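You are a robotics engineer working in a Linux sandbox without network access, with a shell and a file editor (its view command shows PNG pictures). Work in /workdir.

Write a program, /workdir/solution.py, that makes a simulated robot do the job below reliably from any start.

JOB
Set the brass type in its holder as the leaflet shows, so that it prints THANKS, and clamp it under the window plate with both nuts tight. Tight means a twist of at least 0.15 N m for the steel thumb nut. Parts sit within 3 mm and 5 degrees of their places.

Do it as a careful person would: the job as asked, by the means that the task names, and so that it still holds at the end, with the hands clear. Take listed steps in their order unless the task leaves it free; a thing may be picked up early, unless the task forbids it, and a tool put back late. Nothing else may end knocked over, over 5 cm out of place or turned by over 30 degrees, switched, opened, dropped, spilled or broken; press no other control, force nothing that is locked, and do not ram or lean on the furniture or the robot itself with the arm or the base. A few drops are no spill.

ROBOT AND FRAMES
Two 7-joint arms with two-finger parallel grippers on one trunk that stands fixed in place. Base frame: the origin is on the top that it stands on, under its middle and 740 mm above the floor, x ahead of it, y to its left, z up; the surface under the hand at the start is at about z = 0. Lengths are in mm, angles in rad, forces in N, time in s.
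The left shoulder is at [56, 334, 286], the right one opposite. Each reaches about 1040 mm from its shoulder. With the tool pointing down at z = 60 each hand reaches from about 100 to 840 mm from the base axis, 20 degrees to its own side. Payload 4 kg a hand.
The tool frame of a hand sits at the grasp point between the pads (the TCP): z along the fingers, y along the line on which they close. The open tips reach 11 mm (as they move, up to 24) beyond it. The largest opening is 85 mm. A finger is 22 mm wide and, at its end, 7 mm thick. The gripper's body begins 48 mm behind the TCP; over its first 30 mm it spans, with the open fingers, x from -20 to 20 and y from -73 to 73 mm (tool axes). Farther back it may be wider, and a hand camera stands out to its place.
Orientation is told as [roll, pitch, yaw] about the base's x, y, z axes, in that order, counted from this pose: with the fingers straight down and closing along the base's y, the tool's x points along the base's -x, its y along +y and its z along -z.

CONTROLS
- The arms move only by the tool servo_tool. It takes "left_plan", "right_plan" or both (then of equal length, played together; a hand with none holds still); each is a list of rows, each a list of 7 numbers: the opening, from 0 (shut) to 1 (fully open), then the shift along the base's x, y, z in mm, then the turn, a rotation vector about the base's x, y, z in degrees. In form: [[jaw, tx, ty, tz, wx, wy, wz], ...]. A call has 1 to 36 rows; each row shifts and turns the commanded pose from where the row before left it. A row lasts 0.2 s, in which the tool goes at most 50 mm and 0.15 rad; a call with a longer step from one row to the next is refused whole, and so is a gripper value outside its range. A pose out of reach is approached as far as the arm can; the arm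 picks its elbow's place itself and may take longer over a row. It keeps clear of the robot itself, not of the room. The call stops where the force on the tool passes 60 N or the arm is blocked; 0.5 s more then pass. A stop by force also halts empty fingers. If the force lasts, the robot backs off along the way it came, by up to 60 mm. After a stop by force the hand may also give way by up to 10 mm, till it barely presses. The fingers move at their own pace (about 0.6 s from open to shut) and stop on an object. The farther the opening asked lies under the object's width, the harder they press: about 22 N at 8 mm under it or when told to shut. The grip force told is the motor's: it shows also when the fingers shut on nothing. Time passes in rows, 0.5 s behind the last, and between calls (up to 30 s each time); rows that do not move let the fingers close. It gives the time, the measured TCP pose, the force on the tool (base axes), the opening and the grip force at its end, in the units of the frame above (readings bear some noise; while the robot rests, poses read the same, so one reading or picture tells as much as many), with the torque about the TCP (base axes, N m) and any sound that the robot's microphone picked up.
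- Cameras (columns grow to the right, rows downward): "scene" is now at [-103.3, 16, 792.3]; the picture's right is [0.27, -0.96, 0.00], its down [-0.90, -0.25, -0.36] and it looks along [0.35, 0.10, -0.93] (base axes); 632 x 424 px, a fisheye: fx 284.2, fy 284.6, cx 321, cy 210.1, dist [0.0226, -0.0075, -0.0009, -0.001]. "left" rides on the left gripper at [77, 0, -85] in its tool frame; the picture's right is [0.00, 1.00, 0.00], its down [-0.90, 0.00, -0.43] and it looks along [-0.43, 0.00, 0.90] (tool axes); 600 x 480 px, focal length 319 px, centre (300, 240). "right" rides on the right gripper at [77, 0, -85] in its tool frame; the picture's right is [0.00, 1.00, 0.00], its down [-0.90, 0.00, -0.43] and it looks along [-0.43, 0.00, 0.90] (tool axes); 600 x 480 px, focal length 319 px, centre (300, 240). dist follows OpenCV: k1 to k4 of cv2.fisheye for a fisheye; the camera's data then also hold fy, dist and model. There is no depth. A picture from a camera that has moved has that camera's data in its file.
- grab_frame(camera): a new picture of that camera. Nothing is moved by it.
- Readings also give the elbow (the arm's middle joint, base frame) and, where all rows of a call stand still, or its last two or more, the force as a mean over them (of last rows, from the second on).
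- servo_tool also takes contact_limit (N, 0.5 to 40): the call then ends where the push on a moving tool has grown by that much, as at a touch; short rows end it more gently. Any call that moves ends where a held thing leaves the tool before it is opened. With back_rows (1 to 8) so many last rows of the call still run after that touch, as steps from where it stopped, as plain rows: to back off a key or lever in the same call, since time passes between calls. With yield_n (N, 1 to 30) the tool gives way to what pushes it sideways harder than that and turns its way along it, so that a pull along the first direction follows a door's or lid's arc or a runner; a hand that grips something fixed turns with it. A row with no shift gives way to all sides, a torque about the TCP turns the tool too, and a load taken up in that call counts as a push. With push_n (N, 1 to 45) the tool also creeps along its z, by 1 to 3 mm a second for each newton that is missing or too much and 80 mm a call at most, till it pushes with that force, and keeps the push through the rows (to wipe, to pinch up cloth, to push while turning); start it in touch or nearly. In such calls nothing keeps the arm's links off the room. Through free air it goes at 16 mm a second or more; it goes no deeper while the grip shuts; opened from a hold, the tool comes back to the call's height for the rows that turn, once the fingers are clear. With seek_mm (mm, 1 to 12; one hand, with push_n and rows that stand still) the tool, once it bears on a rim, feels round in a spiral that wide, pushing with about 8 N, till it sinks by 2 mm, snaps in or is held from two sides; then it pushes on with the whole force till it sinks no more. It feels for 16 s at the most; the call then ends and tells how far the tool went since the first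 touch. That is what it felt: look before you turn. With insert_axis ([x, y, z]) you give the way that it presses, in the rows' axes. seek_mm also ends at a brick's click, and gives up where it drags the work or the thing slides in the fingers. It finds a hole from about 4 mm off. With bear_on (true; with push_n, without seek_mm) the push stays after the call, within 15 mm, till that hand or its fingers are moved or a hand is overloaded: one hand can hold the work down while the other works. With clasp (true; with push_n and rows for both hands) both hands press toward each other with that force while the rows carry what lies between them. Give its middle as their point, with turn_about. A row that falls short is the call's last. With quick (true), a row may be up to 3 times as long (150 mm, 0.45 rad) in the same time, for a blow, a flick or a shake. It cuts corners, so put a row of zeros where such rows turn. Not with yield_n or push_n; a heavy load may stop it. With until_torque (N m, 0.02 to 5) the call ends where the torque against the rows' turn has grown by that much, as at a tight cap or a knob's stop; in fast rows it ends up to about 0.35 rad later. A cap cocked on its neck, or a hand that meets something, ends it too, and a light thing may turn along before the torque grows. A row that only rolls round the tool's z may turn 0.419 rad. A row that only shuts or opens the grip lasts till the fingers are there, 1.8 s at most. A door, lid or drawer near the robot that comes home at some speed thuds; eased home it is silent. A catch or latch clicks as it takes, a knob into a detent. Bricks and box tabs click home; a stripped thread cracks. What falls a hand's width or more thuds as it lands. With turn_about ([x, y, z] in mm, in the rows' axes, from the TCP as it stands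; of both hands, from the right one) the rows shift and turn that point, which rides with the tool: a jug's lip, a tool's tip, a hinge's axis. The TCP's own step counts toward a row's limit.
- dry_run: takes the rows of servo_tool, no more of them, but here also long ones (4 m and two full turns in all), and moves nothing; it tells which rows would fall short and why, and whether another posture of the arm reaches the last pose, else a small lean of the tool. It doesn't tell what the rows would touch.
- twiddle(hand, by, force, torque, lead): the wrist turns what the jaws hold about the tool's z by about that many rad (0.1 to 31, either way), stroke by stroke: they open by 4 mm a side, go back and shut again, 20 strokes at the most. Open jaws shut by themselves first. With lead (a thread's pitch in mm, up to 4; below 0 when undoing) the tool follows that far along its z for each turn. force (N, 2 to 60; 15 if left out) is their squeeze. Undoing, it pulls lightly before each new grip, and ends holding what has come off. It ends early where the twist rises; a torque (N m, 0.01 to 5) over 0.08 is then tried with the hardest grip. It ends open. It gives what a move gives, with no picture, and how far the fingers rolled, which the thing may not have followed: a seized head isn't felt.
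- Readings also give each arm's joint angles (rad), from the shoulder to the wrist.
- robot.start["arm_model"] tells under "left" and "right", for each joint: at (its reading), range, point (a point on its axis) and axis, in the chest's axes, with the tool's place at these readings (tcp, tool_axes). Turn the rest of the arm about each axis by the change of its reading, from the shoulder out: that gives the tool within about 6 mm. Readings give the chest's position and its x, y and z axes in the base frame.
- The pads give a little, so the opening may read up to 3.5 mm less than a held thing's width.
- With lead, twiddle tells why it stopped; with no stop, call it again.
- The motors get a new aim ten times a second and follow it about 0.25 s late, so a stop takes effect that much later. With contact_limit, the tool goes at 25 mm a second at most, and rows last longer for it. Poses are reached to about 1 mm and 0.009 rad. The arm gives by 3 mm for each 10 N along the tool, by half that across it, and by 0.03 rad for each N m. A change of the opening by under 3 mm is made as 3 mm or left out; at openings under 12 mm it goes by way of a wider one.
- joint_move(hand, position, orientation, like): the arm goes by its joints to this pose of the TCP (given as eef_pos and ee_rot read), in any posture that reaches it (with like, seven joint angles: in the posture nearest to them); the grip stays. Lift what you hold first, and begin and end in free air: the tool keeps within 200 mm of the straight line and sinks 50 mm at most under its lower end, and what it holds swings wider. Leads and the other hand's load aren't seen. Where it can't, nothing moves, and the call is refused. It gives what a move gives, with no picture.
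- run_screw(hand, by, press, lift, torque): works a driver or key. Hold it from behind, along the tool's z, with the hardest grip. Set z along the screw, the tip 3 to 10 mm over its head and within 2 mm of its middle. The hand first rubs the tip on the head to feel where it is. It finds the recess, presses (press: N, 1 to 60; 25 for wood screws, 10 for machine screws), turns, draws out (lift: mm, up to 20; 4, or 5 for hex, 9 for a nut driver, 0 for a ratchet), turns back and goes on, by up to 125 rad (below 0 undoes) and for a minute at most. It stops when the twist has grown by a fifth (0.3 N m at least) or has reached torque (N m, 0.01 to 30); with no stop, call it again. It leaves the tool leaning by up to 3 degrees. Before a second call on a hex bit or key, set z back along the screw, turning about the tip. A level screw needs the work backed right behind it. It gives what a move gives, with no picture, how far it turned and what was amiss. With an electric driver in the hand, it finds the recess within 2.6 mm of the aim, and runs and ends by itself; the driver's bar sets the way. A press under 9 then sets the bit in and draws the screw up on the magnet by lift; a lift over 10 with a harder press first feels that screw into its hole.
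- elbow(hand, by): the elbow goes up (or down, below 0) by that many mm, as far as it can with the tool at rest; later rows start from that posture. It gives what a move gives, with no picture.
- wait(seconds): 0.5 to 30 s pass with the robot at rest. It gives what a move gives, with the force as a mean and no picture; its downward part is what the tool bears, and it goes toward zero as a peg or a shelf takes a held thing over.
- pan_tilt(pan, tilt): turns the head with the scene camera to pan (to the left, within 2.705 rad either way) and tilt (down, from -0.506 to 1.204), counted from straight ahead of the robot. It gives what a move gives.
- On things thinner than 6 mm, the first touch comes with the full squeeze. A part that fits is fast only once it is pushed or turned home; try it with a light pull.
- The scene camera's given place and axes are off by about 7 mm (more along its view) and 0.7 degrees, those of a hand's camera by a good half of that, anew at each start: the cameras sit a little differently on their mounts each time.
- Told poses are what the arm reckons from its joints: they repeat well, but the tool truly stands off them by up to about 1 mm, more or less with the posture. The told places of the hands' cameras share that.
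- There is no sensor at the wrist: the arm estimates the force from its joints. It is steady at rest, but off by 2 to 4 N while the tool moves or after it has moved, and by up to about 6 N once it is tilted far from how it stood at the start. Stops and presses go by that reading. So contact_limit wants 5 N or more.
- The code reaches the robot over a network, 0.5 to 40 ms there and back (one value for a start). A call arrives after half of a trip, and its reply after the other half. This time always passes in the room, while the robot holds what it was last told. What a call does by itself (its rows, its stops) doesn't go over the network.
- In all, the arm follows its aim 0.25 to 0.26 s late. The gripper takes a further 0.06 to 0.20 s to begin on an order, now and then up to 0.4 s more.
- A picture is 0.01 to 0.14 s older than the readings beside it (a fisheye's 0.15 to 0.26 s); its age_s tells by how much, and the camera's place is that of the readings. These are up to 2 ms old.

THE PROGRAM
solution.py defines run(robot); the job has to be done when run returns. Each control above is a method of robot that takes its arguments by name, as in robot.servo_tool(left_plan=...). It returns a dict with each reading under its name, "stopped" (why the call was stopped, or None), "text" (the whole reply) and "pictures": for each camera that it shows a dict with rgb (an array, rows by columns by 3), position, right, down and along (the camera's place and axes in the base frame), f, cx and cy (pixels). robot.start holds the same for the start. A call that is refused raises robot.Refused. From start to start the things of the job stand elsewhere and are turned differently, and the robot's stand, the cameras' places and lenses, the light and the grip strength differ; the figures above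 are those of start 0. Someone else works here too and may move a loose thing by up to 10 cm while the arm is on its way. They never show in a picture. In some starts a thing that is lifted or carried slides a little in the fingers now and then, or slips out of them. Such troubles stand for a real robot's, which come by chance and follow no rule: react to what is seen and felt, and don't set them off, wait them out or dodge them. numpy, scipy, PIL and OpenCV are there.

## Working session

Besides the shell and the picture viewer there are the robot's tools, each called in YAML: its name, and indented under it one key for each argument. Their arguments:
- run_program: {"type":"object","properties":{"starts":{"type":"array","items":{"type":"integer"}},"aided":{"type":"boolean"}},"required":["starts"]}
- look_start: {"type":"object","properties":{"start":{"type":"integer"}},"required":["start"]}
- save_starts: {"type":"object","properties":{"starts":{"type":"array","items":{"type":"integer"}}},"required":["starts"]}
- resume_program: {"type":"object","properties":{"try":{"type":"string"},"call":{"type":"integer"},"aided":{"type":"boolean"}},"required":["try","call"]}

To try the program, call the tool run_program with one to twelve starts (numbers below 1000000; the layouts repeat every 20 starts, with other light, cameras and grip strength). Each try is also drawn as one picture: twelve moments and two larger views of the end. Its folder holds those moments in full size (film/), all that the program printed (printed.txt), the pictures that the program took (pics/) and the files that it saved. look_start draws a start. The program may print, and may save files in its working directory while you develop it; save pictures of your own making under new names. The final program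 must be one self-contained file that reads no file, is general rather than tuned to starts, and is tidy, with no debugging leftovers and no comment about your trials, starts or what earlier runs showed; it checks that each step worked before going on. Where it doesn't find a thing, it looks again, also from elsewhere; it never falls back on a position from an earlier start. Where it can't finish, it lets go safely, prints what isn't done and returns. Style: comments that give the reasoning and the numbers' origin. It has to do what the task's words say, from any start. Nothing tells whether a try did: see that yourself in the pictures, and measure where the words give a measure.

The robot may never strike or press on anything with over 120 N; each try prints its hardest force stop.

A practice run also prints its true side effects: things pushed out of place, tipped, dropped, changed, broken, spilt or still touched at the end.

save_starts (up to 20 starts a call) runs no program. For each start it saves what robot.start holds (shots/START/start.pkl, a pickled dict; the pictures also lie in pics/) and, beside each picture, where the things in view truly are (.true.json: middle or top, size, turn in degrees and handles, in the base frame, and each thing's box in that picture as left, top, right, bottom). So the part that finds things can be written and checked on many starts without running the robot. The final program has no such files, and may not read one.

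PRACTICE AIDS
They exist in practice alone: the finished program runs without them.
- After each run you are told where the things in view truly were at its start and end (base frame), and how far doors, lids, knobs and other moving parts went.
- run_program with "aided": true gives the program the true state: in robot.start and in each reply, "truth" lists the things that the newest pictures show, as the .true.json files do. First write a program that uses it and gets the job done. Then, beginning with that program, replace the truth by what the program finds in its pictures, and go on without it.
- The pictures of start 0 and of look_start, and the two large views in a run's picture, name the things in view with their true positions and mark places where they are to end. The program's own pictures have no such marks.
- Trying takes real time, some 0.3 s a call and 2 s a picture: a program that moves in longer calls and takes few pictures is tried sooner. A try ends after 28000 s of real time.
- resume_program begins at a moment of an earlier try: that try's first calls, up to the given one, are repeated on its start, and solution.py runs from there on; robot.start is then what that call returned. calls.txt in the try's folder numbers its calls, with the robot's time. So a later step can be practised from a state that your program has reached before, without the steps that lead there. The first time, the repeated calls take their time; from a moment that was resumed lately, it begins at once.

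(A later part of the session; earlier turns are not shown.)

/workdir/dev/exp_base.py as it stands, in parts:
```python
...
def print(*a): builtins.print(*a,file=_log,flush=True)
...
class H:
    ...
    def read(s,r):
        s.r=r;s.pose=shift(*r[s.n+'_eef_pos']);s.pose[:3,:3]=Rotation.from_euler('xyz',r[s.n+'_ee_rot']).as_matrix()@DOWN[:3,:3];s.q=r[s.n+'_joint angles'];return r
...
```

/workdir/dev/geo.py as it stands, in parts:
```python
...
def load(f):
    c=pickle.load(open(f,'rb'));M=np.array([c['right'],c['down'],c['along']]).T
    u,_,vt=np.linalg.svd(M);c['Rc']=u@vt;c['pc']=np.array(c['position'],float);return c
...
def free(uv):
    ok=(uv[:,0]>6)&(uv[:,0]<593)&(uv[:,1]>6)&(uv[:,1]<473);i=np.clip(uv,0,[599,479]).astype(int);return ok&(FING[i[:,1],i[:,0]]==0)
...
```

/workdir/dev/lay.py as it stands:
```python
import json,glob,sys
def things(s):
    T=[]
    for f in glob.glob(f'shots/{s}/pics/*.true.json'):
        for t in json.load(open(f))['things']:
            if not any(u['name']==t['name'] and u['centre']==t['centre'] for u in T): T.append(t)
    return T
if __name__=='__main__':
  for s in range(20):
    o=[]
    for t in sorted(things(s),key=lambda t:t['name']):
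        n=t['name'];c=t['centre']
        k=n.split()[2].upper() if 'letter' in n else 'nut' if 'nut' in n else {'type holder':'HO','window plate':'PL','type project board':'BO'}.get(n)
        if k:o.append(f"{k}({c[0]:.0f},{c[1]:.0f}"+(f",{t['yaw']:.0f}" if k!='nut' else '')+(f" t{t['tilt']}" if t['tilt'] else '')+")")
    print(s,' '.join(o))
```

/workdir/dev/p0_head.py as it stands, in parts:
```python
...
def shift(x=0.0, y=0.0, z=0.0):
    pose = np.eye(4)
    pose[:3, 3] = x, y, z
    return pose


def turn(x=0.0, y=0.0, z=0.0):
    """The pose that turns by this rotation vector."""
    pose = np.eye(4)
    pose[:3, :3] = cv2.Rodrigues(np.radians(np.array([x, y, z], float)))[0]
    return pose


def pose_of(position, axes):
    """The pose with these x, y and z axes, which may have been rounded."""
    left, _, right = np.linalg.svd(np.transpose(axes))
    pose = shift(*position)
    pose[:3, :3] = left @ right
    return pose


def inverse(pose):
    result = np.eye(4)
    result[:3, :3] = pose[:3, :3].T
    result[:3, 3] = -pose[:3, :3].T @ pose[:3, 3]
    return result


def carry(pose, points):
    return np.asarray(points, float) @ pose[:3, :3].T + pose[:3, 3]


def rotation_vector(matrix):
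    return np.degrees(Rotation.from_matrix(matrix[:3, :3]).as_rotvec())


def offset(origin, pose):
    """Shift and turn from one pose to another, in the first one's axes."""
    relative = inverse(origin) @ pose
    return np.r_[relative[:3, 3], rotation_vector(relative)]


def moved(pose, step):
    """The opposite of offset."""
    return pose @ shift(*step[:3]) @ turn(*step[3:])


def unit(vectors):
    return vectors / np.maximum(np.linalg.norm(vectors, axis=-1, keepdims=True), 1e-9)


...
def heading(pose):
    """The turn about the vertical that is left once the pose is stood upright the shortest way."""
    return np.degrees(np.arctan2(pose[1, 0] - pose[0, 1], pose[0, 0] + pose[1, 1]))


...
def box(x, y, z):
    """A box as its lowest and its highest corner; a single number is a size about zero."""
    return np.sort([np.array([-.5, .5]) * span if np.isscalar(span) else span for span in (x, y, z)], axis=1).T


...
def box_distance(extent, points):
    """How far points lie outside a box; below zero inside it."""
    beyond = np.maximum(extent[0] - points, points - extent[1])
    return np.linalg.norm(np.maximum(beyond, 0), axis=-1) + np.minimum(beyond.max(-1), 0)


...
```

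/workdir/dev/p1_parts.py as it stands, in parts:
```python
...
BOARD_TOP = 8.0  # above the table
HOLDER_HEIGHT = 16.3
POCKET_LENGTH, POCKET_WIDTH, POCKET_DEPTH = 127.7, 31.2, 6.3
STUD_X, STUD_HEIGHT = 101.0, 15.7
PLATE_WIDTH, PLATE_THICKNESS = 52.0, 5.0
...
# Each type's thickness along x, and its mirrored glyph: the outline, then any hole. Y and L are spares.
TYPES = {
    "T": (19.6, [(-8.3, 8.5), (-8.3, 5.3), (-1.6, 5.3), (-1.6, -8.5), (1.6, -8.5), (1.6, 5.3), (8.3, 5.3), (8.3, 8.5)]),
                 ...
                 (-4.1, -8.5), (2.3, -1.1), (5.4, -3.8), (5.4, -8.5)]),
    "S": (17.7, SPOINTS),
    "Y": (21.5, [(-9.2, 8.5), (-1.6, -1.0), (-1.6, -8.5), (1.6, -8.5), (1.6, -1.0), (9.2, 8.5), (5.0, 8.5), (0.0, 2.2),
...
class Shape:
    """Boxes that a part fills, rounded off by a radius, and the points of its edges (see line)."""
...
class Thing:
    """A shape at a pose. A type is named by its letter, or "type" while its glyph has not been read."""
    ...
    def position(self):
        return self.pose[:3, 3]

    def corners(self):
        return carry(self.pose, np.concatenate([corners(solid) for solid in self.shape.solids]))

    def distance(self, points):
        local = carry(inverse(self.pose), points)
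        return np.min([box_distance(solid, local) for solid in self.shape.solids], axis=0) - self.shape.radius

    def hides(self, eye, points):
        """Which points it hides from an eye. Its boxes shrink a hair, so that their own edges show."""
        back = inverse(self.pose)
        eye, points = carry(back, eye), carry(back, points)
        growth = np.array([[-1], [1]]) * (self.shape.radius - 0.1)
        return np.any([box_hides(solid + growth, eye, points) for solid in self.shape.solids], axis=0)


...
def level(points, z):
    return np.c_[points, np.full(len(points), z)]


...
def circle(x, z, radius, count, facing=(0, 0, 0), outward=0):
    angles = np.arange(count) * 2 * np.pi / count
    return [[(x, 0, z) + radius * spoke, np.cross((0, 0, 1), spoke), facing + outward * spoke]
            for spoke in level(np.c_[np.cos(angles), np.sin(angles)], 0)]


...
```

```bash
cd /workdir; python3 - <<'E'
s=open('dev/p1_parts.py').read()
s=s.replace('''"S": (17.7, SPOINTS),''','''"S": (17.7, np.r_[HALF_S, -HALF_S]),''')
s=s.replace('''TYPES = {''','''HALF_S = np.array([(-6.5, 5.6), (-4.1, 3.5), (-2.6, 4.7), (0.0, 5.2), (2.6, 4.7), (3.8, 3.4), (2.4, 2.1), (-2.5, 1.4),
                   (-5.6, -0.1), (-7.1, -2.4), (-7.0, -4.6), (-5.6, -6.6), (-3.0, -8.1), (0.0, -8.5), (3.0, -8.1),
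                   (5.2, -7.0)])
TYPES = {''')
open('dev/p1_parts.py','w').write(s)
E
cat > dev/p3_fit.py <<'E'


# ---------------------------------------------------------------- pictures and fitting

def finger_reach(opening):
    """How far the tips stand beyond the TCP: the fingers swing on 57 mm links (fitted to touches on the board)."""
    return np.sqrt(57.0 ** 2 - (opening / 2 - 4.9) ** 2) - 32.3


def finger_boxes(opening):
    """Pad, backing and linkage of both fingers, in the tool's axes, as outlined in the hand camera's picture."""
    half, tip = opening / 2, finger_reach(opening)
    return [solid for side in (-1, 1) for solid in (
        box(22, (side * half, side * (half + 7.5)), (tip - 37.5, tip)),
        box(16, (side * half, side * (half + 13.5)), (tip - 45, tip - 6)),
        box(40, (side * (half - 1), side * min(half + 50, 73)), (-100, tip - 39)))]


class Camera:
    """What has been learned about a hand's camera."""

    def __init__(self):
        self.mount = np.eye(4)  # from where it is said to be to where it is
        self.felt = np.zeros(2, np.float32)  # the tint of the board's felt, which takes out the colour cast


class View:
    """A picture from a hand's camera."""

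    def __init__(self, picture, camera, tool, opening):
        self.camera = camera
        self.image = picture["rgb"].astype(np.float32)
        self.told = pose_of(picture["position"], [picture["right"], picture["down"], picture["along"]])
        self.focal = picture["f"]
        self.centre = np.array([picture["cx"], picture["cy"]]) - 0.5  # pixels are counted from their middles here
        self.free = np.zeros(self.image.shape[:2], np.uint8)
        self.free[4:440, 4:-4] = 1  # the palm covers the rows below
        for solid in finger_boxes(opening):
            pixels = self.project(carry(tool, corners(solid + [[-0.5], [0.5]])))
            cv2.fillConvexPoly(self.free, cv2.convexHull(pixels.round().astype(np.int32)), 0)

    @property
    def pose(self):
        return self.told @ self.camera.mount

    @property
    def eye(self):
        return self.pose[:3, 3]

    def project(self, points):
        local = carry(inverse(self.pose), points)
        return self.centre + self.focal * local[..., :2] / np.maximum(local[..., 2:], 1.0)

    def shows(self, pixels):
        """Which pixels lie in the picture and clear of the hand."""
        columns, rows = np.moveaxis(np.clip(pixels.round(), 0, np.array(self.free.shape[::-1]) - 1).astype(int), -1, 0)
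        return self.free[rows, columns] > 0

    def tint(self):
        """Log of red and of blue over green, less the felt's: shade and exposure drop out of it."""
        logs = np.log(cv2.GaussianBlur(self.image, (0, 0), 0.7) + 4)
        return logs[..., ::2] - logs[..., 1:2] - self.camera.felt

    def brass(self):
        """Brass lacks blue (tint -1 or less; the table's is -0.16) but not red. Its glints are a pale yellow."""
        red, blue = np.moveaxis(self.tint(), -1, 0)
        glint = (self.image[..., :2].min(-1) > 225) & (blue < -0.25)
        return ((blue < -0.65) & (red > 0) | glint).astype(np.float32)


def sample(image, pixels, method=cv2.INTER_LINEAR):
    return cv2.remap(image, pixels.astype(np.float32), None, method, borderMode=cv2.BORDER_REPLICATE)


def sight(thing, view, others=()):
    """The edge points that a view shows: where they are on the thing and in the picture, and their normals there."""
    points, tangents, facings = np.moveaxis(thing.shape.edges, 1, 0)
    eye, world = view.eye, carry(thing.pose, points)
    pixels = view.project(world)
    seen = view.shows(pixels) & (np.sum((carry(inverse(thing.pose), eye) - points) * facings, axis=1) >= 0)
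    for body in (thing, *others):
        seen[seen] = ~body.hides(eye, world[seen])
    points, pixels = points[seen], pixels[seen]
    along = unit(view.project(carry(thing.pose, points + 0.1 * tangents[seen])) - pixels)
    return points, pixels, along[:, ::-1] * (1, -1)


def distinct(pixels, normals):
    """Which edge points have no other edge running within 2.5 pixels of them; such pairs blur into one."""
    apart = pixels[:, None] - pixels
    across = abs(np.sum(apart * normals[:, None], axis=-1))
    near = np.sum(apart ** 2, axis=-1) < 7 ** 2
    return ~(near & (across > 0.8) & (across < 2.5) & (abs(normals @ normals.T) > 0.97)).any(1)


def find_edges(view, pixels, normals, reach):
    """The strongest colour step along each normal, the nearer the better: its distance in pixels and its height."""
    steps = np.arange(-reach - 1, reach + 1.01, 0.5)
    lines = pixels[:, None] + steps[:, None] * normals[:, None]
    aside = (normals[:, ::-1] * (1, -1))[:, None]
    profile = sum(sample(view.image, lines + shift_by * aside, cv2.INTER_CUBIC) for shift_by in (-1.3, 0, 1.3)) / 3
    slope, steps = np.linalg.norm(profile[:, 2:] - profile[:, :-2], axis=-1), steps[1:-1]
    before, here, after = slope[:, :-2], slope[:, 1:-1], slope[:, 2:]
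    peaks = np.where((here >= before) & (here > after), here, 0)
    best = np.arange(len(pixels)), np.argmax(np.sqrt(peaks) * np.exp(-0.5 * (steps[1:-1] / reach) ** 2), axis=1)
    vertex = 0.25 * (before - after)[best] / np.minimum((before - 2 * here + after)[best], -1e-6)
    return steps[1:-1][best[1]] + vertex, peaks[best]


def fit(things, views, spread, reaches=(6, 4, 3, 2, 2), others=(), calibrate=False):
    """Moves things till their edges lie on those in the views; with calibrate, also the camera on its mount.

    spread tells how far they may be off, along and about their own axes; reaches, how many pixels are searched in
    each round. Returns for each thing the share of its edge points in view that were met within a pixel.
    """
    camera = views[0].camera
    priors = [thing.pose for thing in things] + [camera.mount]
    mount_spread = np.array([5, 5, 8, 0.6, 0.6, 0.6]) * (1 if calibrate else 1e-5)  # a good half of 7 mm and 0.7 deg
    stiffness = np.r_[np.tile(spread, len(things)), mount_spread] ** -2.0
    for reach in reaches:
        rows, misses, owners = [np.zeros((0, len(stiffness)))], [[]], [[]]
        for (index, thing), view in itertools.product(enumerate(things), views):
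            points, pixels, normals = sight(thing, view, [body for body in others if body is not thing])
            keep = distinct(pixels, normals)
            if not keep.any():
                continue
            points, pixels, normals = points[keep], pixels[keep], normals[keep]
            miss, height = find_edges(view, pixels, normals, reach)
            relative = inverse(view.pose) @ thing.pose
            local = carry(relative, points)
            slope = np.c_[normals, -np.sum(normals * local[:, :2], axis=1) / local[:, 2]] * view.focal / local[:, 2:]
            pull = slope @ relative[:3, :3]
            row = np.zeros((len(points), len(stiffness)))
            row[:, 6 * index:6 * index + 6] = np.c_[pull, np.radians(np.cross(points, pull))]
            row[:, -6:] = -np.c_[slope, np.radians(np.cross(local, slope))]
            rows.append(row)
            misses.append(np.where(height > 3, miss, 1e3))  # a lower step is just grain
            owners.append(np.full(len(points), index))
        rows, misses, owners = np.concatenate(rows), np.concatenate(misses), np.concatenate(owners)
        poses = [thing.pose for thing in things] + [camera.mount]
        drift, step = np.concatenate(list(map(offset, priors, poses))), np.zeros(len(stiffness))
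        for width in (0.6, 0.4, 0.25, 0.25):  # ever less heed is paid to the points that stay off
            weights = (reach / 2) ** -2 / (1 + ((misses - rows @ step) / (width * reach)) ** 2)
            step = np.linalg.solve(rows.T @ (rows * weights[:, None]) + np.diag(stiffness),
                                   rows.T @ (weights * misses) - stiffness * drift)
        for thing, change in zip(things, step.reshape(-1, 6)):
            thing.pose = moved(thing.pose, change)
        if calibrate:
            camera.mount = moved(camera.mount, step[-6:])
    met = abs(misses - rows @ step) < 1
    return [np.sum(met & (owners == index)) / max(20, np.sum(owners == index)) for index in range(len(things))]
E
cat > dev/lib.py <<'E'
import sys,pickle,glob,time,json,os
sys.path.insert(0,'/workdir/dev')
for _f in sorted(glob.glob('/workdir/dev/p[0-9]_*.py')): exec(compile(open(_f).read(),_f,'exec'))
np.set_printoptions(precision=2,suppress=True,linewidth=220)
from lay import things as true_things
RUNS=sorted(glob.glob('/workdir/runs/00[78]_*/data.pkl'))
def loadrun(f):
    D=pickle.load(open(f,'rb'));cams={h:Camera() for h in('left','right')};V={}
    for k,v in D.items():
        V[k]=View(v,cams[v['hand']],v['pose'],v['width']);V[k].truth=v['truth'] if isinstance(v['truth'],list) else v['truth']['things'];V[k].target=v.get('target');V[k].tool=v['pose'];V[k].opening=v['width']
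    return int(f.split('start')[1].split('/')[0]),V,cams
def draw(view,things,s=2,roi=None,others=(),gam=.7,label=''):
    im=cv2.resize((255*(view.image[:,:,::-1]/255.)**gam).astype('u1'),None,fx=s,fy=s,interpolation=cv2.INTER_CUBIC)
    for t in things:
        p,u,n=sight(t,view,[o for o in others if o is not t]);d=distinct(u,n)
        for q,ok in zip(u,d): cv2.circle(im,tuple(np.round(((q+.5)*s-.5)*16).astype(int)),14,(0,0,255) if ok else (255,128,0),-1,cv2.LINE_AA,4)
    if roi is not None:
        c=(view.project(np.array(roi[0],float))+.5)*s;im=cv2.getRectSubPix(im,(int(roi[1]*s),int(roi[-1]*s)),tuple(map(float,c.round()+.5)))
    cv2.putText(im,label,(3,14),0,.45,(0,255,255),1);return im
def sheet(ims,cols,f='/workdir/w/a.png'):
    H=max(i.shape[0] for i in ims);W=max(i.shape[1] for i in ims);ims=[cv2.copyMakeBorder(i,0,H-i.shape[0],0,W-i.shape[1],0) for i in ims]
    while len(ims)%cols: ims.append(ims[0]*0)
    cv2.imwrite(f,np.vstack([np.hstack(ims[i:i+cols]) for i in range(0,len(ims),cols)]))
def six(P): return np.r_[P[:3,3],rotation_vector(P@turn(z=-heading(P)))[:2],heading(P)]
E
cat > dev/t1.py <<'E'
exec(open('/workdir/dev/lib.py').read())
out={}
for f in RUNS:
    s,V,cams=loadrun(f);T={t['name']:t for v in V.values() for t in v.truth}
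    for h in cams:
        t0=time.time()
        H=Thing('holder',shift(*T['type holder']['centre'][:2],24.3)@turn(z=T['type holder']['yaw'])@shift(2,-2,0)@turn(z=1));P=Thing('plate',shift(*T['window plate']['centre'][:2],23)@turn(z=T['window plate']['yaw'])@shift(-2,-2,0))
        vs=[v for k,v in V.items() if k.startswith(h) and '_O' not in k]
        sup=fit([H,P],vs,(4,4,1,.3,.3,2),(10,10,6,4,3,2,2),calibrate=True,others=[H,P])
        print(s,h[0],np.array(sup),six(H.pose)-[*T['type holder']['centre'][:2],0,0,0,T['type holder']['yaw']],six(P.pose)-[*T['window plate']['centre'][:2],0,0,0,T['window plate']['yaw']],offset(np.eye(4),cams[h].mount),round(time.time()-t0,1))
        out[s,h]=cams[h].mount
pickle.dump(out,open('w/mounts.pkl','wb'))
E
python3 dev/t1.py
```

```text
18 l [0.95 0.98] [ 1.75  0.59 24.96 -0.03  0.29  0.37] [ 1.87  0.97 22.78  0.04 -0.09  0.34] [ 0.61 -4.67  0.15  0.11 -0.07 -0.54] 0.6
18 r [0.96 0.97] [-0.62  0.61 24.72  0.07  0.15  0.37] [-0.46  1.23 22.46  0.02 -0.14  0.35] [-1.49  1.53  4.88  0.48 -0.03 -0.1 ] 0.6
8 l [0.96 0.97] [ 0.41 -0.88 24.64 -0.11 -0.05  0.09] [ 1.07 -0.55 22.99 -0.27 -0.04  0.18] [-1.67  0.68 -1.06  0.66  0.3  -0.07] 0.5
8 r [0.96 0.98] [ 0.28 -0.16 24.37  0.15  0.08 -0.16] [ 0.01 -0.39 22.86 -0.24 -0.06 -0.15] [-0.54 -0.79  4.1  -0.29  0.23 -0.2 ] 0.5
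0 l [0.93 0.95] [-1.42 -0.55 25.28 -0.12  0.41  0.51] [-0.83  0.57 23.19 -0.17 -0.11  0.47] [ 0.59  1.04  6.18 -0.28 -0.03 -0.01] 0.6
0 r [0.89 0.9 ] [-0.44 -1.76 24.26 -0.17  0.27  0.45] [ 0.36 -0.84 22.56 -0.26 -0.14  0.43] [ 3.63  2.24 -1.89  0.17 -0.11  0.15] 0.6
11 l [0.95 0.9 ] [-0.2  -0.83 24.93 -0.1  -0.21  0.23] [-0.61 -1.61 23.56 -0.19 -0.31  0.15] [-5.12 -2.27  6.08 -0.14  0.22  0.05] 0.5
11 r [0.93 0.97] [ 0.3  -0.09 24.48  0.    0.33  0.59] [ 0.14  0.01 22.42  0.07 -0.16  0.58] [ 0.38 -3.   -4.52 -0.05  0.39  0.21] 0.6
13 l [0.97 0.94] [ 0.22 -0.61 25.35  0.01  0.13  0.54] [ 0.6  -0.72 23.22 -0.07 -0.11  0.47] [-2.16  0.27 -0.52  0.38  0.02 -0.18] 0.5
13 r [0.98 0.97] [ 0.12 -0.03 24.65 -0.05 -0.02  0.46] [ 0.39 -0.29 22.72 -0.06 -0.22  0.42] [-0.96 -1.12 -5.96 -0.1   0.02 -0.01] 0.6
14 l [0.98 0.96] [-0.25 -0.1  24.67  0.09 -0.11 -0.27] [-0.23 -0.18 22.75  0.07 -0.23  0.01] [ 0.79 -1.66 -1.21 -0.   -0.1  -0.39] 0.5
14 r [0.98 0.97] [ 0.2   0.68 24.75  0.04 -0.01 -0.28] [ 0.31  0.61 22.72  0.01 -0.19 -0.01] [ 0.4   2.85 -6.41 -0.34  0.03  0.44] 0.6
16 l [0.96 0.98] [ 1.03 -0.07 25.54 -0.02 -0.1   0.04] [ 1.18 -0.15 23.51 -0.03 -0.05  0.02] [ 0.28  0.05 -9.54  0.06  0.2   0.06] 0.6
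16 r [0.98 0.96] [-0.35  0.98 23.97  0.03  0.22  0.23] [ 0.06  1.35 21.93 -0.11 -0.05  0.17] [-0.14 -4.15  6.76 -0.19 -0.04 -0.34] 0.7
19 l [0.98 0.96] [ 0.75  0.3  24.83  0.1   0.    0.05] [ 0.93  0.37 22.79  0.01 -0.18  0.05] [ 0.38 -1.8   7.87  0.07 -0.01 -0.31] 0.5
19 r [0.96 0.98] [ 0.13  0.66 25.16  0.09  0.42  0.1 ] [ 0.26  0.76 23.24  0.06 -0.    0.07] [ 3.03 -1.67 -8.31 -0.07 -0.22 -0.32] 0.6
3 l [0.89 0.88] [ 1.29  1.29 25.21 -0.08  0.18 -0.37] [ 1.18  1.33 23.34 -0.   -0.22  0.  ] [-0.23  0.69 -0.2  -0.   -0.33  0.45] 0.6
3 r [0.97 0.94] [-0.03  0.63 23.81 -0.03 -0.07 -0.14] [ 0.29  0.99 21.95 -0.03 -0.18  0.26] [-0.53 -0.56  3.59  0.11 -0.21 -0.19] 0.6
6 l [0.94 0.97] [-0.75  0.87 24.96 -0.03  0.23  0.12] [-0.67  0.94 22.83  0.04 -0.12  0.12] [-1.36 -4.68 -5.06  0.02  0.24  0.03] 0.5
6 r [0.95 0.97] [ 0.62 -0.36 24.22 -0.1   0.41  0.02] [ 0.75 -0.4  22.66 -0.07  0.06  0.  ] [ 2.54 -2.84 -7.78 -0.21  0.01  0.27] 0.6
```

```bash
cd /workdir; sed -i 's/^HOLDER_HEIGHT = 16.3/HOLDER_HEIGHT = 17.0/; s/127.7, 31.2, 6.3/127.7, 31.2, 7.0/; s/STUD_X, STUD_HEIGHT = 101.0, 15.7/STUD_X, STUD_HEIGHT = 101.0, 15.0/' dev/p1_parts.py
cat > dev/p4_find.py <<'E'


# ---------------------------------------------------------------- finding things

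CELL = 2.0
GRID = np.mgrid[-60:620:CELL, -520:520:CELL].transpose(1, 2, 0)  # the part of the table that the hands can work on
TEAL, STEEL = (-0.62, -0.08), (0.10, -0.03)  # the tints of the plate and the holder (see View.tint)


def likeness(tint, wanted, tolerance):
    return np.exp(-np.sum((cv2.blur(tint, (3, 3)) - np.float32(wanted)) ** 2, axis=-1) / tolerance ** 2)


def blur(image, sigma):
    return cv2.GaussianBlur(image.astype(np.float32), (0, 0), sigma)


class Survey:
    """Views from high up, laid over one another on the table's grid. They tell roughly where things are."""

    def __init__(self, views, blockers):
        self.views, self.seen = views, []
        points = self.points(15).reshape(-1, 3)
        for view in views:
            seen = view.shows(view.project(points))
            for body in blockers:
                seen[seen] = ~body.hides(view.eye, points[seen])
            self.seen.append(seen.reshape(GRID.shape[:2]))

    @staticmethod
    def points(z):
        return np.dstack([GRID, np.full(GRID.shape[:2], z)])

    def flatten(self, view, image, z):
        return sample(image, view.project(self.points(z)))

    def mean(self, maps):
        return sum(one * seen for one, seen in zip(maps, self.seen)) / np.maximum(np.sum(self.seen, axis=0), 1)

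    def balance(self):
        """Learns each camera's tint of the felt, which is the bluer of the two large areas, felt and table."""
        for camera in {view.camera for view in self.views}:
            tints = np.concatenate([self.flatten(view, view.tint(), 0)[seen]
                                    for view, seen in zip(self.views, self.seen) if view.camera is camera])
            warmth = tints[:, 0] - tints[:, 1]
            camera.felt += np.median(tints[warmth < np.percentile(warmth, (15, 80)).mean()], axis=0)

    def rectangle(self, name, tint, tolerance, z):
        """The thing at the pose where its outline best parts its tint inside from other tints outside."""
        match = self.mean([self.flatten(view, likeness(view.tint(), tint, tolerance), z) for view in self.views])
        match = cv2.resize(match.astype(np.float32), None, fx=0.5, fy=0.5, interpolation=cv2.INTER_AREA)
        outline = box(*np.ptp(Thing(name, np.eye(4)).corners()[:, :2], axis=0), 1e3)
        span = int(outline[1, 0] / CELL / 2) + 25
        around = level(np.mgrid[-span:span + 1, -span:span + 1].reshape(2, -1).T * 2 * CELL, 0)
        best = -1.0, None
        for angle in np.arange(0, 180, 2.0):
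            depth = box_distance(outline, carry(turn(z=-angle), around)).reshape(2 * span + 1, -1)
            inside, outside = (depth < 0) & (depth > -16), (depth >= 0) & (depth < 16)
            score = cv2.filter2D(match, -1, inside / inside.sum() - outside / outside.sum(),
                                 borderType=cv2.BORDER_CONSTANT)
            row, column = np.unravel_index(score.argmax(), score.shape)
            if score.max() > best[0]:
                best = score.max(), shift(*GRID[2 * row, 2 * column] + CELL / 2, z) @ turn(z=angle)
        return Thing(name, best[1])

    def leaflet(self, board):
        """The leaflet's stand, as a slab: of the slopes behind the board, the one on which the views agree best."""
        far = max(board.corners()[:, 0])
        print_points = level(np.mgrid[20:130:3.0, -200:200:3.0].reshape(2, -1).T, 0)
        greys = [blur(view.image[..., 1], 1) - blur(view.image[..., 1], 5) for view in self.views]

        def slope(distance, angle, lean=LEAN):
            return shift(far + distance, board.position[1]) @ turn(z=angle) @ turn(y=lean - 90)

        def agreement(choice):
            pixels = [view.project(carry(slope(*choice), print_points))[None] for view in self.views]
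            seen = np.array([view.shows(at) for view, at in zip(self.views, pixels)])
            values = np.array([sample(grey, at) for grey, at in zip(greys, pixels)]) * seen
            return np.sum(values.sum(0) ** 2) / max(np.sum(values ** 2), 1)

        self.agreement = agreement
        choice = max(itertools.product(np.arange(0, 100, 3.0), np.arange(-6, 7, 2.0)), key=agreement)
        return choice

    def peaks(self, score, floor, z, known):
        """The places where a score peaks, best first, away from the things that are known."""
        points, found = self.points(z), []
        score = np.where(np.any(self.seen, axis=0), score, 0)
        for thing in known:
            score[thing.distance(points) < 8] = 0
        while score.max() > floor and len(found) < 12:
            found.append(points[np.unravel_index(score.argmax(), score.shape)])
            self.scores.append(score.max())
            score[np.linalg.norm(points - found[-1], axis=-1) < 22] = 0
        return found

    def brass_spots(self, known):
        brass = self.mean([self.flatten(view, view.brass(), 18) for view in self.views])
        self.map = blur(brass, 5 / CELL)
        return self.peaks(blur(brass, 5 / CELL), 0.4, 18, known)

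    def steel_spots(self, known):
        """Patches of a nut's size that stand out from what is round them; steel may look anything, dark to white."""
        contrasts = []
        for view in self.views:
            shade = 60 * np.log(view.image[..., 1:2] + 4) - 100
            flat = np.clip(self.flatten(view, np.dstack([shade, 128 + 200 * view.tint()]), 13), 0, 255).astype(np.uint8)
            contrast = np.linalg.norm(flat.astype(np.float32) - cv2.medianBlur(flat, 21), axis=-1)
            contrasts.append(np.minimum(contrast / 35, 1) * (1 - self.flatten(view, view.brass(), 13)))
        contrast = self.mean(contrasts)
        self.map = blur(contrast, 5 / CELL) - blur(contrast, 14 / CELL)
        return self.peaks(self.map, 0.1, 13, known)
LEAN=30
def robot_body():
    return [Thing('mast',np.eye(4),Shape([box(0,0,(-48,0))],radius=48)),Thing('mast',np.eye(4),Shape([box((-45,62),70,(0,105)),box((-60,10),60,(0,800))])),
      *[Thing('arm',shift(60,y),Shape([box(0,0,(0,290))],radius=48)) for y in(-330,330)]]
E
cat > dev/t2.py <<'E'
exec(open('/workdir/dev/lib.py').read())
M=pickle.load(open('w/mounts.pkl','rb'));ims=[]
for f in RUNS:
    s,V,cams=loadrun(f);TT=true_things(s);T={t['name']:t for t in TT};t0=time.time()
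    S=Survey([v for k,v in V.items() if '_S' in k],robot_body());S.balance();S.scores=[]
    o=f'{s} felt {cams["left"].felt}{cams["right"].felt}'
    K=[]
    for n,tn,tint,tol,z in(('board','type project board',(0,0),.1,8),('holder','type holder',STEEL,.07,25),('plate','window plate',TEAL,.25,23)):
        t=S.rectangle(n,tint,tol,z);K.append(t);o+=f' {n} {t.position[:2]-T[tn]["centre"][:2]} {(heading(t.pose)-T[tn]["yaw"]+90)%180-90:.0f}'
    for h in cams: cams[h].mount=M[s,h]
    print(o,round(time.time()-t0,1));B=K[0];fit([B],S.views,(5,5,.5,.1,.1,2),(10,6,4,2),K[1:])
    l=T['stamp leaflet'];o='   leaf'
    for LEAN in(25,30,35,40):
        c=S.leaflet(B);o+=f' {LEAN}: {max(B.corners()[:,0])+c[0]-(l["centre"][0]-96.5):.0f} {c[1]-l["yaw"]-90:.0f} {S.agreement(c):.2f} |'
    print(o)
    L=Thing('leaf',shift(l['centre'][0]-96.5,0,0),Shape([box((0,300),2000,300)]))
    for kind,fn in(('letter',S.brass_spots),('nut',S.steel_spots)):
        S.scores=[];P=fn(K[1:]+robot_body()+[L]+([] if kind=='letter' else [Thing('type',shift(*p)) for p in P]));o='   '+kind
        allt=[t for v in S.views for t in v.truth if kind in t['name']]
        for p,sc in list(zip(P,S.scores))[:10 if kind=='letter' else 5]:
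            d=min(np.linalg.norm(p[:2]-t['centre'][:2]) for t in allt);o+=f' {sc:.2f}'+(f'/{d:.0f}' if d<14 else f'X({p[0]:.0f},{p[1]:.0f})')
        print(o)
    ims.append(cv2.cvtColor(np.clip(S.map[::-1,::-1]*500,0,255).astype('u1'),cv2.COLOR_GRAY2BGR))
sheet(ims[:6],3)
E
python3 dev/t2.py
```

```text
18 felt [-0.03 -0.  ][-0.16  0.06] board [ 0. -1.] 1 holder [-1.  0.] 1 plate [3. 0.] -1 3.4
   leaf 25: 3 0 2.77 | 30: -3 0 2.79 | 35: -9 0 2.77 | 40: -18 0 2.71 |
   letter 0.95/3 0.95/4 0.88/4 0.87/7 0.87/4 0.86/1 0.82/8 0.82/9 0.56X(172,306) 0.48X(444,-156)
   nut 0.50/0 0.45X(438,-388) 0.44X(424,290) 0.44/2 0.42X(156,-396)
8 felt [-0.07  0.05][-0.22  0.13] board [-2.  0.] 0 holder [1. 2.] 0 plate [-1. -2.] 0 3.4
   leaf 25: 2 0 2.23 | 30: -4 0 2.25 | 35: -10 0 2.23 | 40: -16 0 2.27 |
   letter 0.99/5 0.95/5 0.93/11 0.91/4 0.85/9 0.82/7 0.81/5 0.76/4 0.43X(494,84)
   nut 0.47/3 0.46X(196,-356) 0.44X(196,324) 0.44X(480,326) 0.36X(196,40)
0 felt [-0.14  0.06][-0.18  0.08] board [ 0. -1.] 0 holder [-1. -1.] 0 plate [ 1. -3.] 0 3.4
   leaf 25: 6 0 2.84 | 30: -3 0 2.84 | 35: -9 0 2.86 | 40: -15 0 2.86 |
   letter 0.96/4 0.95/8 0.94/3 0.92/5 0.89/6 0.89/5 0.83/7 0.79/2 0.41X(326,294)
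   nut 0.50/2 0.49/4 0.44X(158,-330) 0.43X(152,352) 0.41X(440,-326)
11 felt [-0.17  0.07][-0.17  0.06] board [0. 3.] 0 holder [-1. -1.] 0 plate [ 0. -4.] 0 3.0
   leaf 25: 4 0 2.91 | 30: -2 0 2.91 | 35: -11 0 2.91 | 40: -20 0 2.97 |
   letter 0.98/3 0.95/4 0.91/7 0.90/3 0.88/8 0.88/2 0.87/4 0.87/10 0.56/13 0.43X(240,248)
   nut 0.49/1 0.47X(426,-370) 0.42/2 0.41X(138,304) 0.41X(422,308)
13 felt [-0.11  0.01][-0.11  0.02] board [-2.  2.] 1 holder [ 1. -1.] 1 plate [-3. -2.] 1 3.2
   leaf 25: 3 0 2.53 | 30: -3 0 2.55 | 35: -9 0 2.56 | 40: -15 0 2.54 |
   letter 0.95/4 0.95/7 0.92/6 0.87/2 0.87/4 0.86/8 0.83/3 0.78/4 0.44X(388,166)
   nut 0.47/1 0.46X(210,-400) 0.44X(474,288) 0.42X(192,278) 0.41X(112,-352)
14 felt [-0.15  0.04][-0.14  0.08] board [-2.  0.] 0 holder [-2.  2.] -1 plate [-5.  2.] 0 3.3
   leaf 25: 2 0 2.51 | 30: -4 0 2.53 | 35: -10 0 2.54 | 40: -16 0 2.53 |
   letter 0.95/2 0.95/5 0.93/8 0.92/7 0.88/9 0.86/8 0.85/8 0.78/4 0.53X(486,52) 0.52X(498,148)
   nut 0.51/1 0.45X(196,-354) 0.43X(196,324) 0.41/7 0.40X(112,-352)
16 felt [-0.12  0.09][-0.09  0.05] board [ 0. -2.] 0 holder [3. 2.] 0 plate [ 1. -4.] 0 3.3
   leaf 25: 2 0 2.55 | 30: -4 0 2.58 | 35: -10 0 2.58 | 40: -16 2 2.55 |
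   letter 0.95/3 0.91/2 0.90/5 0.90/7 0.89/8 0.88/6 0.86/2 0.78/9
   nut 0.51/1 0.43X(432,276) 0.42X(148,276) 0.40X(148,-404) 0.40X(114,-346)
19 felt [-0.11  0.02][-0.13  0.03] board [0. 4.] 0 holder [-1.  0.] 0 plate [-3.  2.] 0 3.4
   leaf 25: 2 1 2.90 | 30: -4 1 2.95 | 35: -13 -1 2.95 | 40: -19 1 2.91 |
   letter 0.93/5 0.89/4 0.85/6 0.84/4 0.82/7 0.81/7 0.79/6 0.78/7
   nut 0.44X(148,226) 0.43X(430,228) 0.42X(148,-452) 0.42/4 0.38X(430,-450)
3 felt [-0.13  0.04][-0.17  0.07] board [ 2. -2.] 0 holder [2. 2.] -1 plate [3. 0.] 0 3.6
   leaf 25: 4 1 1.95 | 30: -2 1 2.00 | 35: -8 1 2.01 | 40: -17 1 2.00 |
   letter 0.98/2 0.97/2 0.92/3 0.92/2 0.88/4 0.86/6 0.78/5 0.78/8
   nut 0.46X(198,376) 0.43X(198,-304) 0.43/2 0.43/3 0.41X(112,-352)
6 felt [-0.17  0.06][-0.18  0.07] board [0. 4.] 0 holder [-1.  0.] 0 plate [-3.  2.] 0 3.5
   leaf 25: 6 0 2.67 | 30: -0 0 2.69 | 35: -9 0 2.65 | 40: -21 0 2.64 |
   letter 0.95/3 0.93/4 0.92/6 0.90/7 0.89/7 0.88/3 0.87/4 0.85/2
   nut 0.49/1 0.45/2 0.45X(428,228) 0.43X(146,226) 0.42X(148,-454)
```

View /workdir/w/a.png

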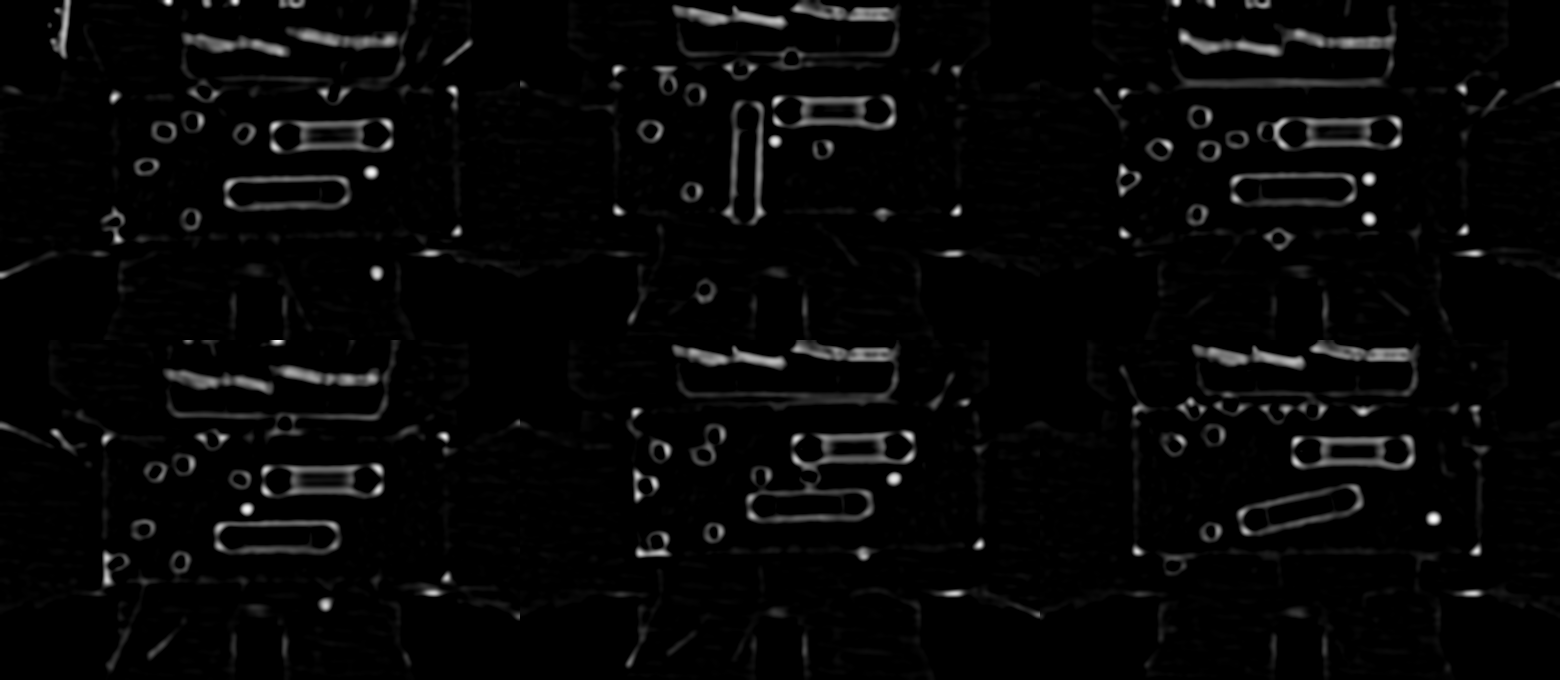

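```bash
cd /workdir; python3 - <<'E'
s=open('dev/p4_find.py').read()
a=s.index('    def steel_spots');b=s.index('LEAN=30')
s=s[:a]+'''    def steel_spots(self, board, known):
        """Patches of a nut's size that differ from the felt or the table round them; steel may look dark or white."""
        points = self.points(0)
        beyond = box_distance(board.shape.solids[0] * (1, 1, 1e3), carry(inverse(board.pose), points))
        bare = np.min([thing.distance(self.points(13)) for thing in known], axis=0) > 8
        contrasts = []
        for view, seen in zip(self.views, self.seen):
            flat = self.flatten(view, np.dstack([np.log(view.image[..., 1] + 4) / 0.5, view.tint() / 0.2]), 13)
            contrast = np.ones(beyond.shape)
            for side in (-1, 1):  # within 4 mm of the board's edge, either may show
                ground = (side * beyond > 4) & seen & bare
                usual = blur(flat * ground[..., None], 12) / (blur(ground, 12)[..., None] + 1e-6)
                contrast = np.where(side * beyond > -4, np.minimum(contrast, np.linalg.norm(flat - usual, axis=-1)),
                                    contrast)
            contrasts.append(contrast)
        contrast = self.mean(contrasts)
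        self.map = blur(contrast, 5 / CELL) - blur(contrast, 14 / CELL)
        return self.peaks(self.map, 0.1, 13, known)
'''+s[b:]
open('dev/p4_find.py','w').write(s)
s=open('dev/t2.py').read()
s=s.replace("for LEAN in(25,30,35,40)","for LEAN in(28,)").replace("('nut',S.steel_spots)","('nut',lambda k:S.steel_spots(B,k))").replace("    print(o,round","    0 and print(o,round").replace("    print(o)\n    L=","    print(s,o)\n    L=").replace("        print(o)","        kind=='nut' and print(o)")
open('dev/t2.py','w').write(s)
E
python3 dev/t2.py
```

```text
18    leaf 28: -0 0 2.76 |
   nut 0.47/0 0.40/4 0.34X(66,518) 0.34X(112,-352) 0.32X(86,470)
8    leaf 28: -4 0 2.20 |
   nut 0.41/3 0.39/6 0.39X(112,-356) 0.37X(22,150) 0.36X(70,-2)
0    leaf 28: -0 0 2.89 |
   nut 0.43/1 0.43/4 0.39X(112,-354) 0.34X(12,-54) 0.33X(452,-520)
11    leaf 28: 1 0 2.91 |
   nut 0.42/3 0.42X(450,518) 0.37/2 0.37X(444,496) 0.35X(432,410)
13    leaf 28: -3 0 2.52 |
   nut 0.47/1 0.40/2 0.39X(112,-360) 0.36X(70,0) 0.31X(18,-52)
14    leaf 28: -1 0 2.46 |
   nut 0.48/1 0.48/5 0.40X(112,-356) 0.37X(70,0) 0.31X(18,-52)
16    leaf 28: -1 0 2.56 |
   nut 0.48/1 0.40/1 0.36X(112,-352) 0.33X(68,518) 0.33X(112,308)
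19    leaf 28: -1 1 2.95 |
   nut 0.41X(450,-520) 0.39/2 0.36X(112,-352) 0.36X(442,-498) 0.35X(112,308)
3    leaf 28: 1 1 2.00 |
   nut 0.43/1 0.41/3 0.41X(114,-354) 0.35X(70,-2) 0.34X(18,-52)
6    leaf 28: -0 0 2.67 |
   nut 0.50/2 0.46/1 0.42X(454,518) 0.41X(452,-520) 0.40X(444,492)
```

```bash
cd /workdir; python3 - <<'E'
s=open('dev/p4_find.py').read()
s=s.replace('''        contrast = self.mean(contrasts)
        self.map = blur(contrast, 5 / CELL) - blur(contrast, 14 / CELL)
''','''        contrast = blur(self.mean(contrasts) * bare, 4 / CELL)
        ring = [np.roll(contrast, (spoke[:2] / CELL).round().astype(int), (0, 1)) for spoke, _, _ in circle(0, 0, 22, 12)]
        self.map = (contrast - np.percentile(ring, 85, axis=0)) * np.minimum(np.sum(self.seen, axis=0) / 2, 1)
''')
open('dev/p4_find.py','w').write(s)
E
python3 dev/t2.py | grep nut
```

```text
   nut 0.76/0 0.61/2 0.49X(350,-196) 0.44X(350,-90) 0.36X(78,4)
   nut 0.63/5 0.57/6 0.54X(18,152) 0.52X(114,-362) 0.51X(392,-160)
   nut 0.71/2 0.66/1 0.51X(114,-362) 0.47X(354,-132) 0.40X(352,-26)
   nut 0.73/1 0.58/2 0.46X(336,-180) 0.41X(438,92) 0.38X(80,-2)
   nut 0.71/4 0.65/5 0.60X(398,-198) 0.54X(114,-364) 0.53X(394,-96)
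   nut 0.79/1 0.76/3 0.61X(388,-52) 0.61X(388,-154) 0.55X(114,-364)
   nut 0.77/3 0.61/4 0.55X(344,-212) 0.41X(226,224) 0.37X(346,-106)
   nut 0.62/4 0.53X(340,-254) 0.49X(340,-150) 0.45/11 0.37X(342,-40)
   nut 0.70/1 0.66/5 0.55X(398,-2) 0.55X(114,-362) 0.40X(78,-4)
   nut 0.75/2 0.74/2 0.55X(340,-254) 0.51X(340,-150) 0.40X(372,28)
```

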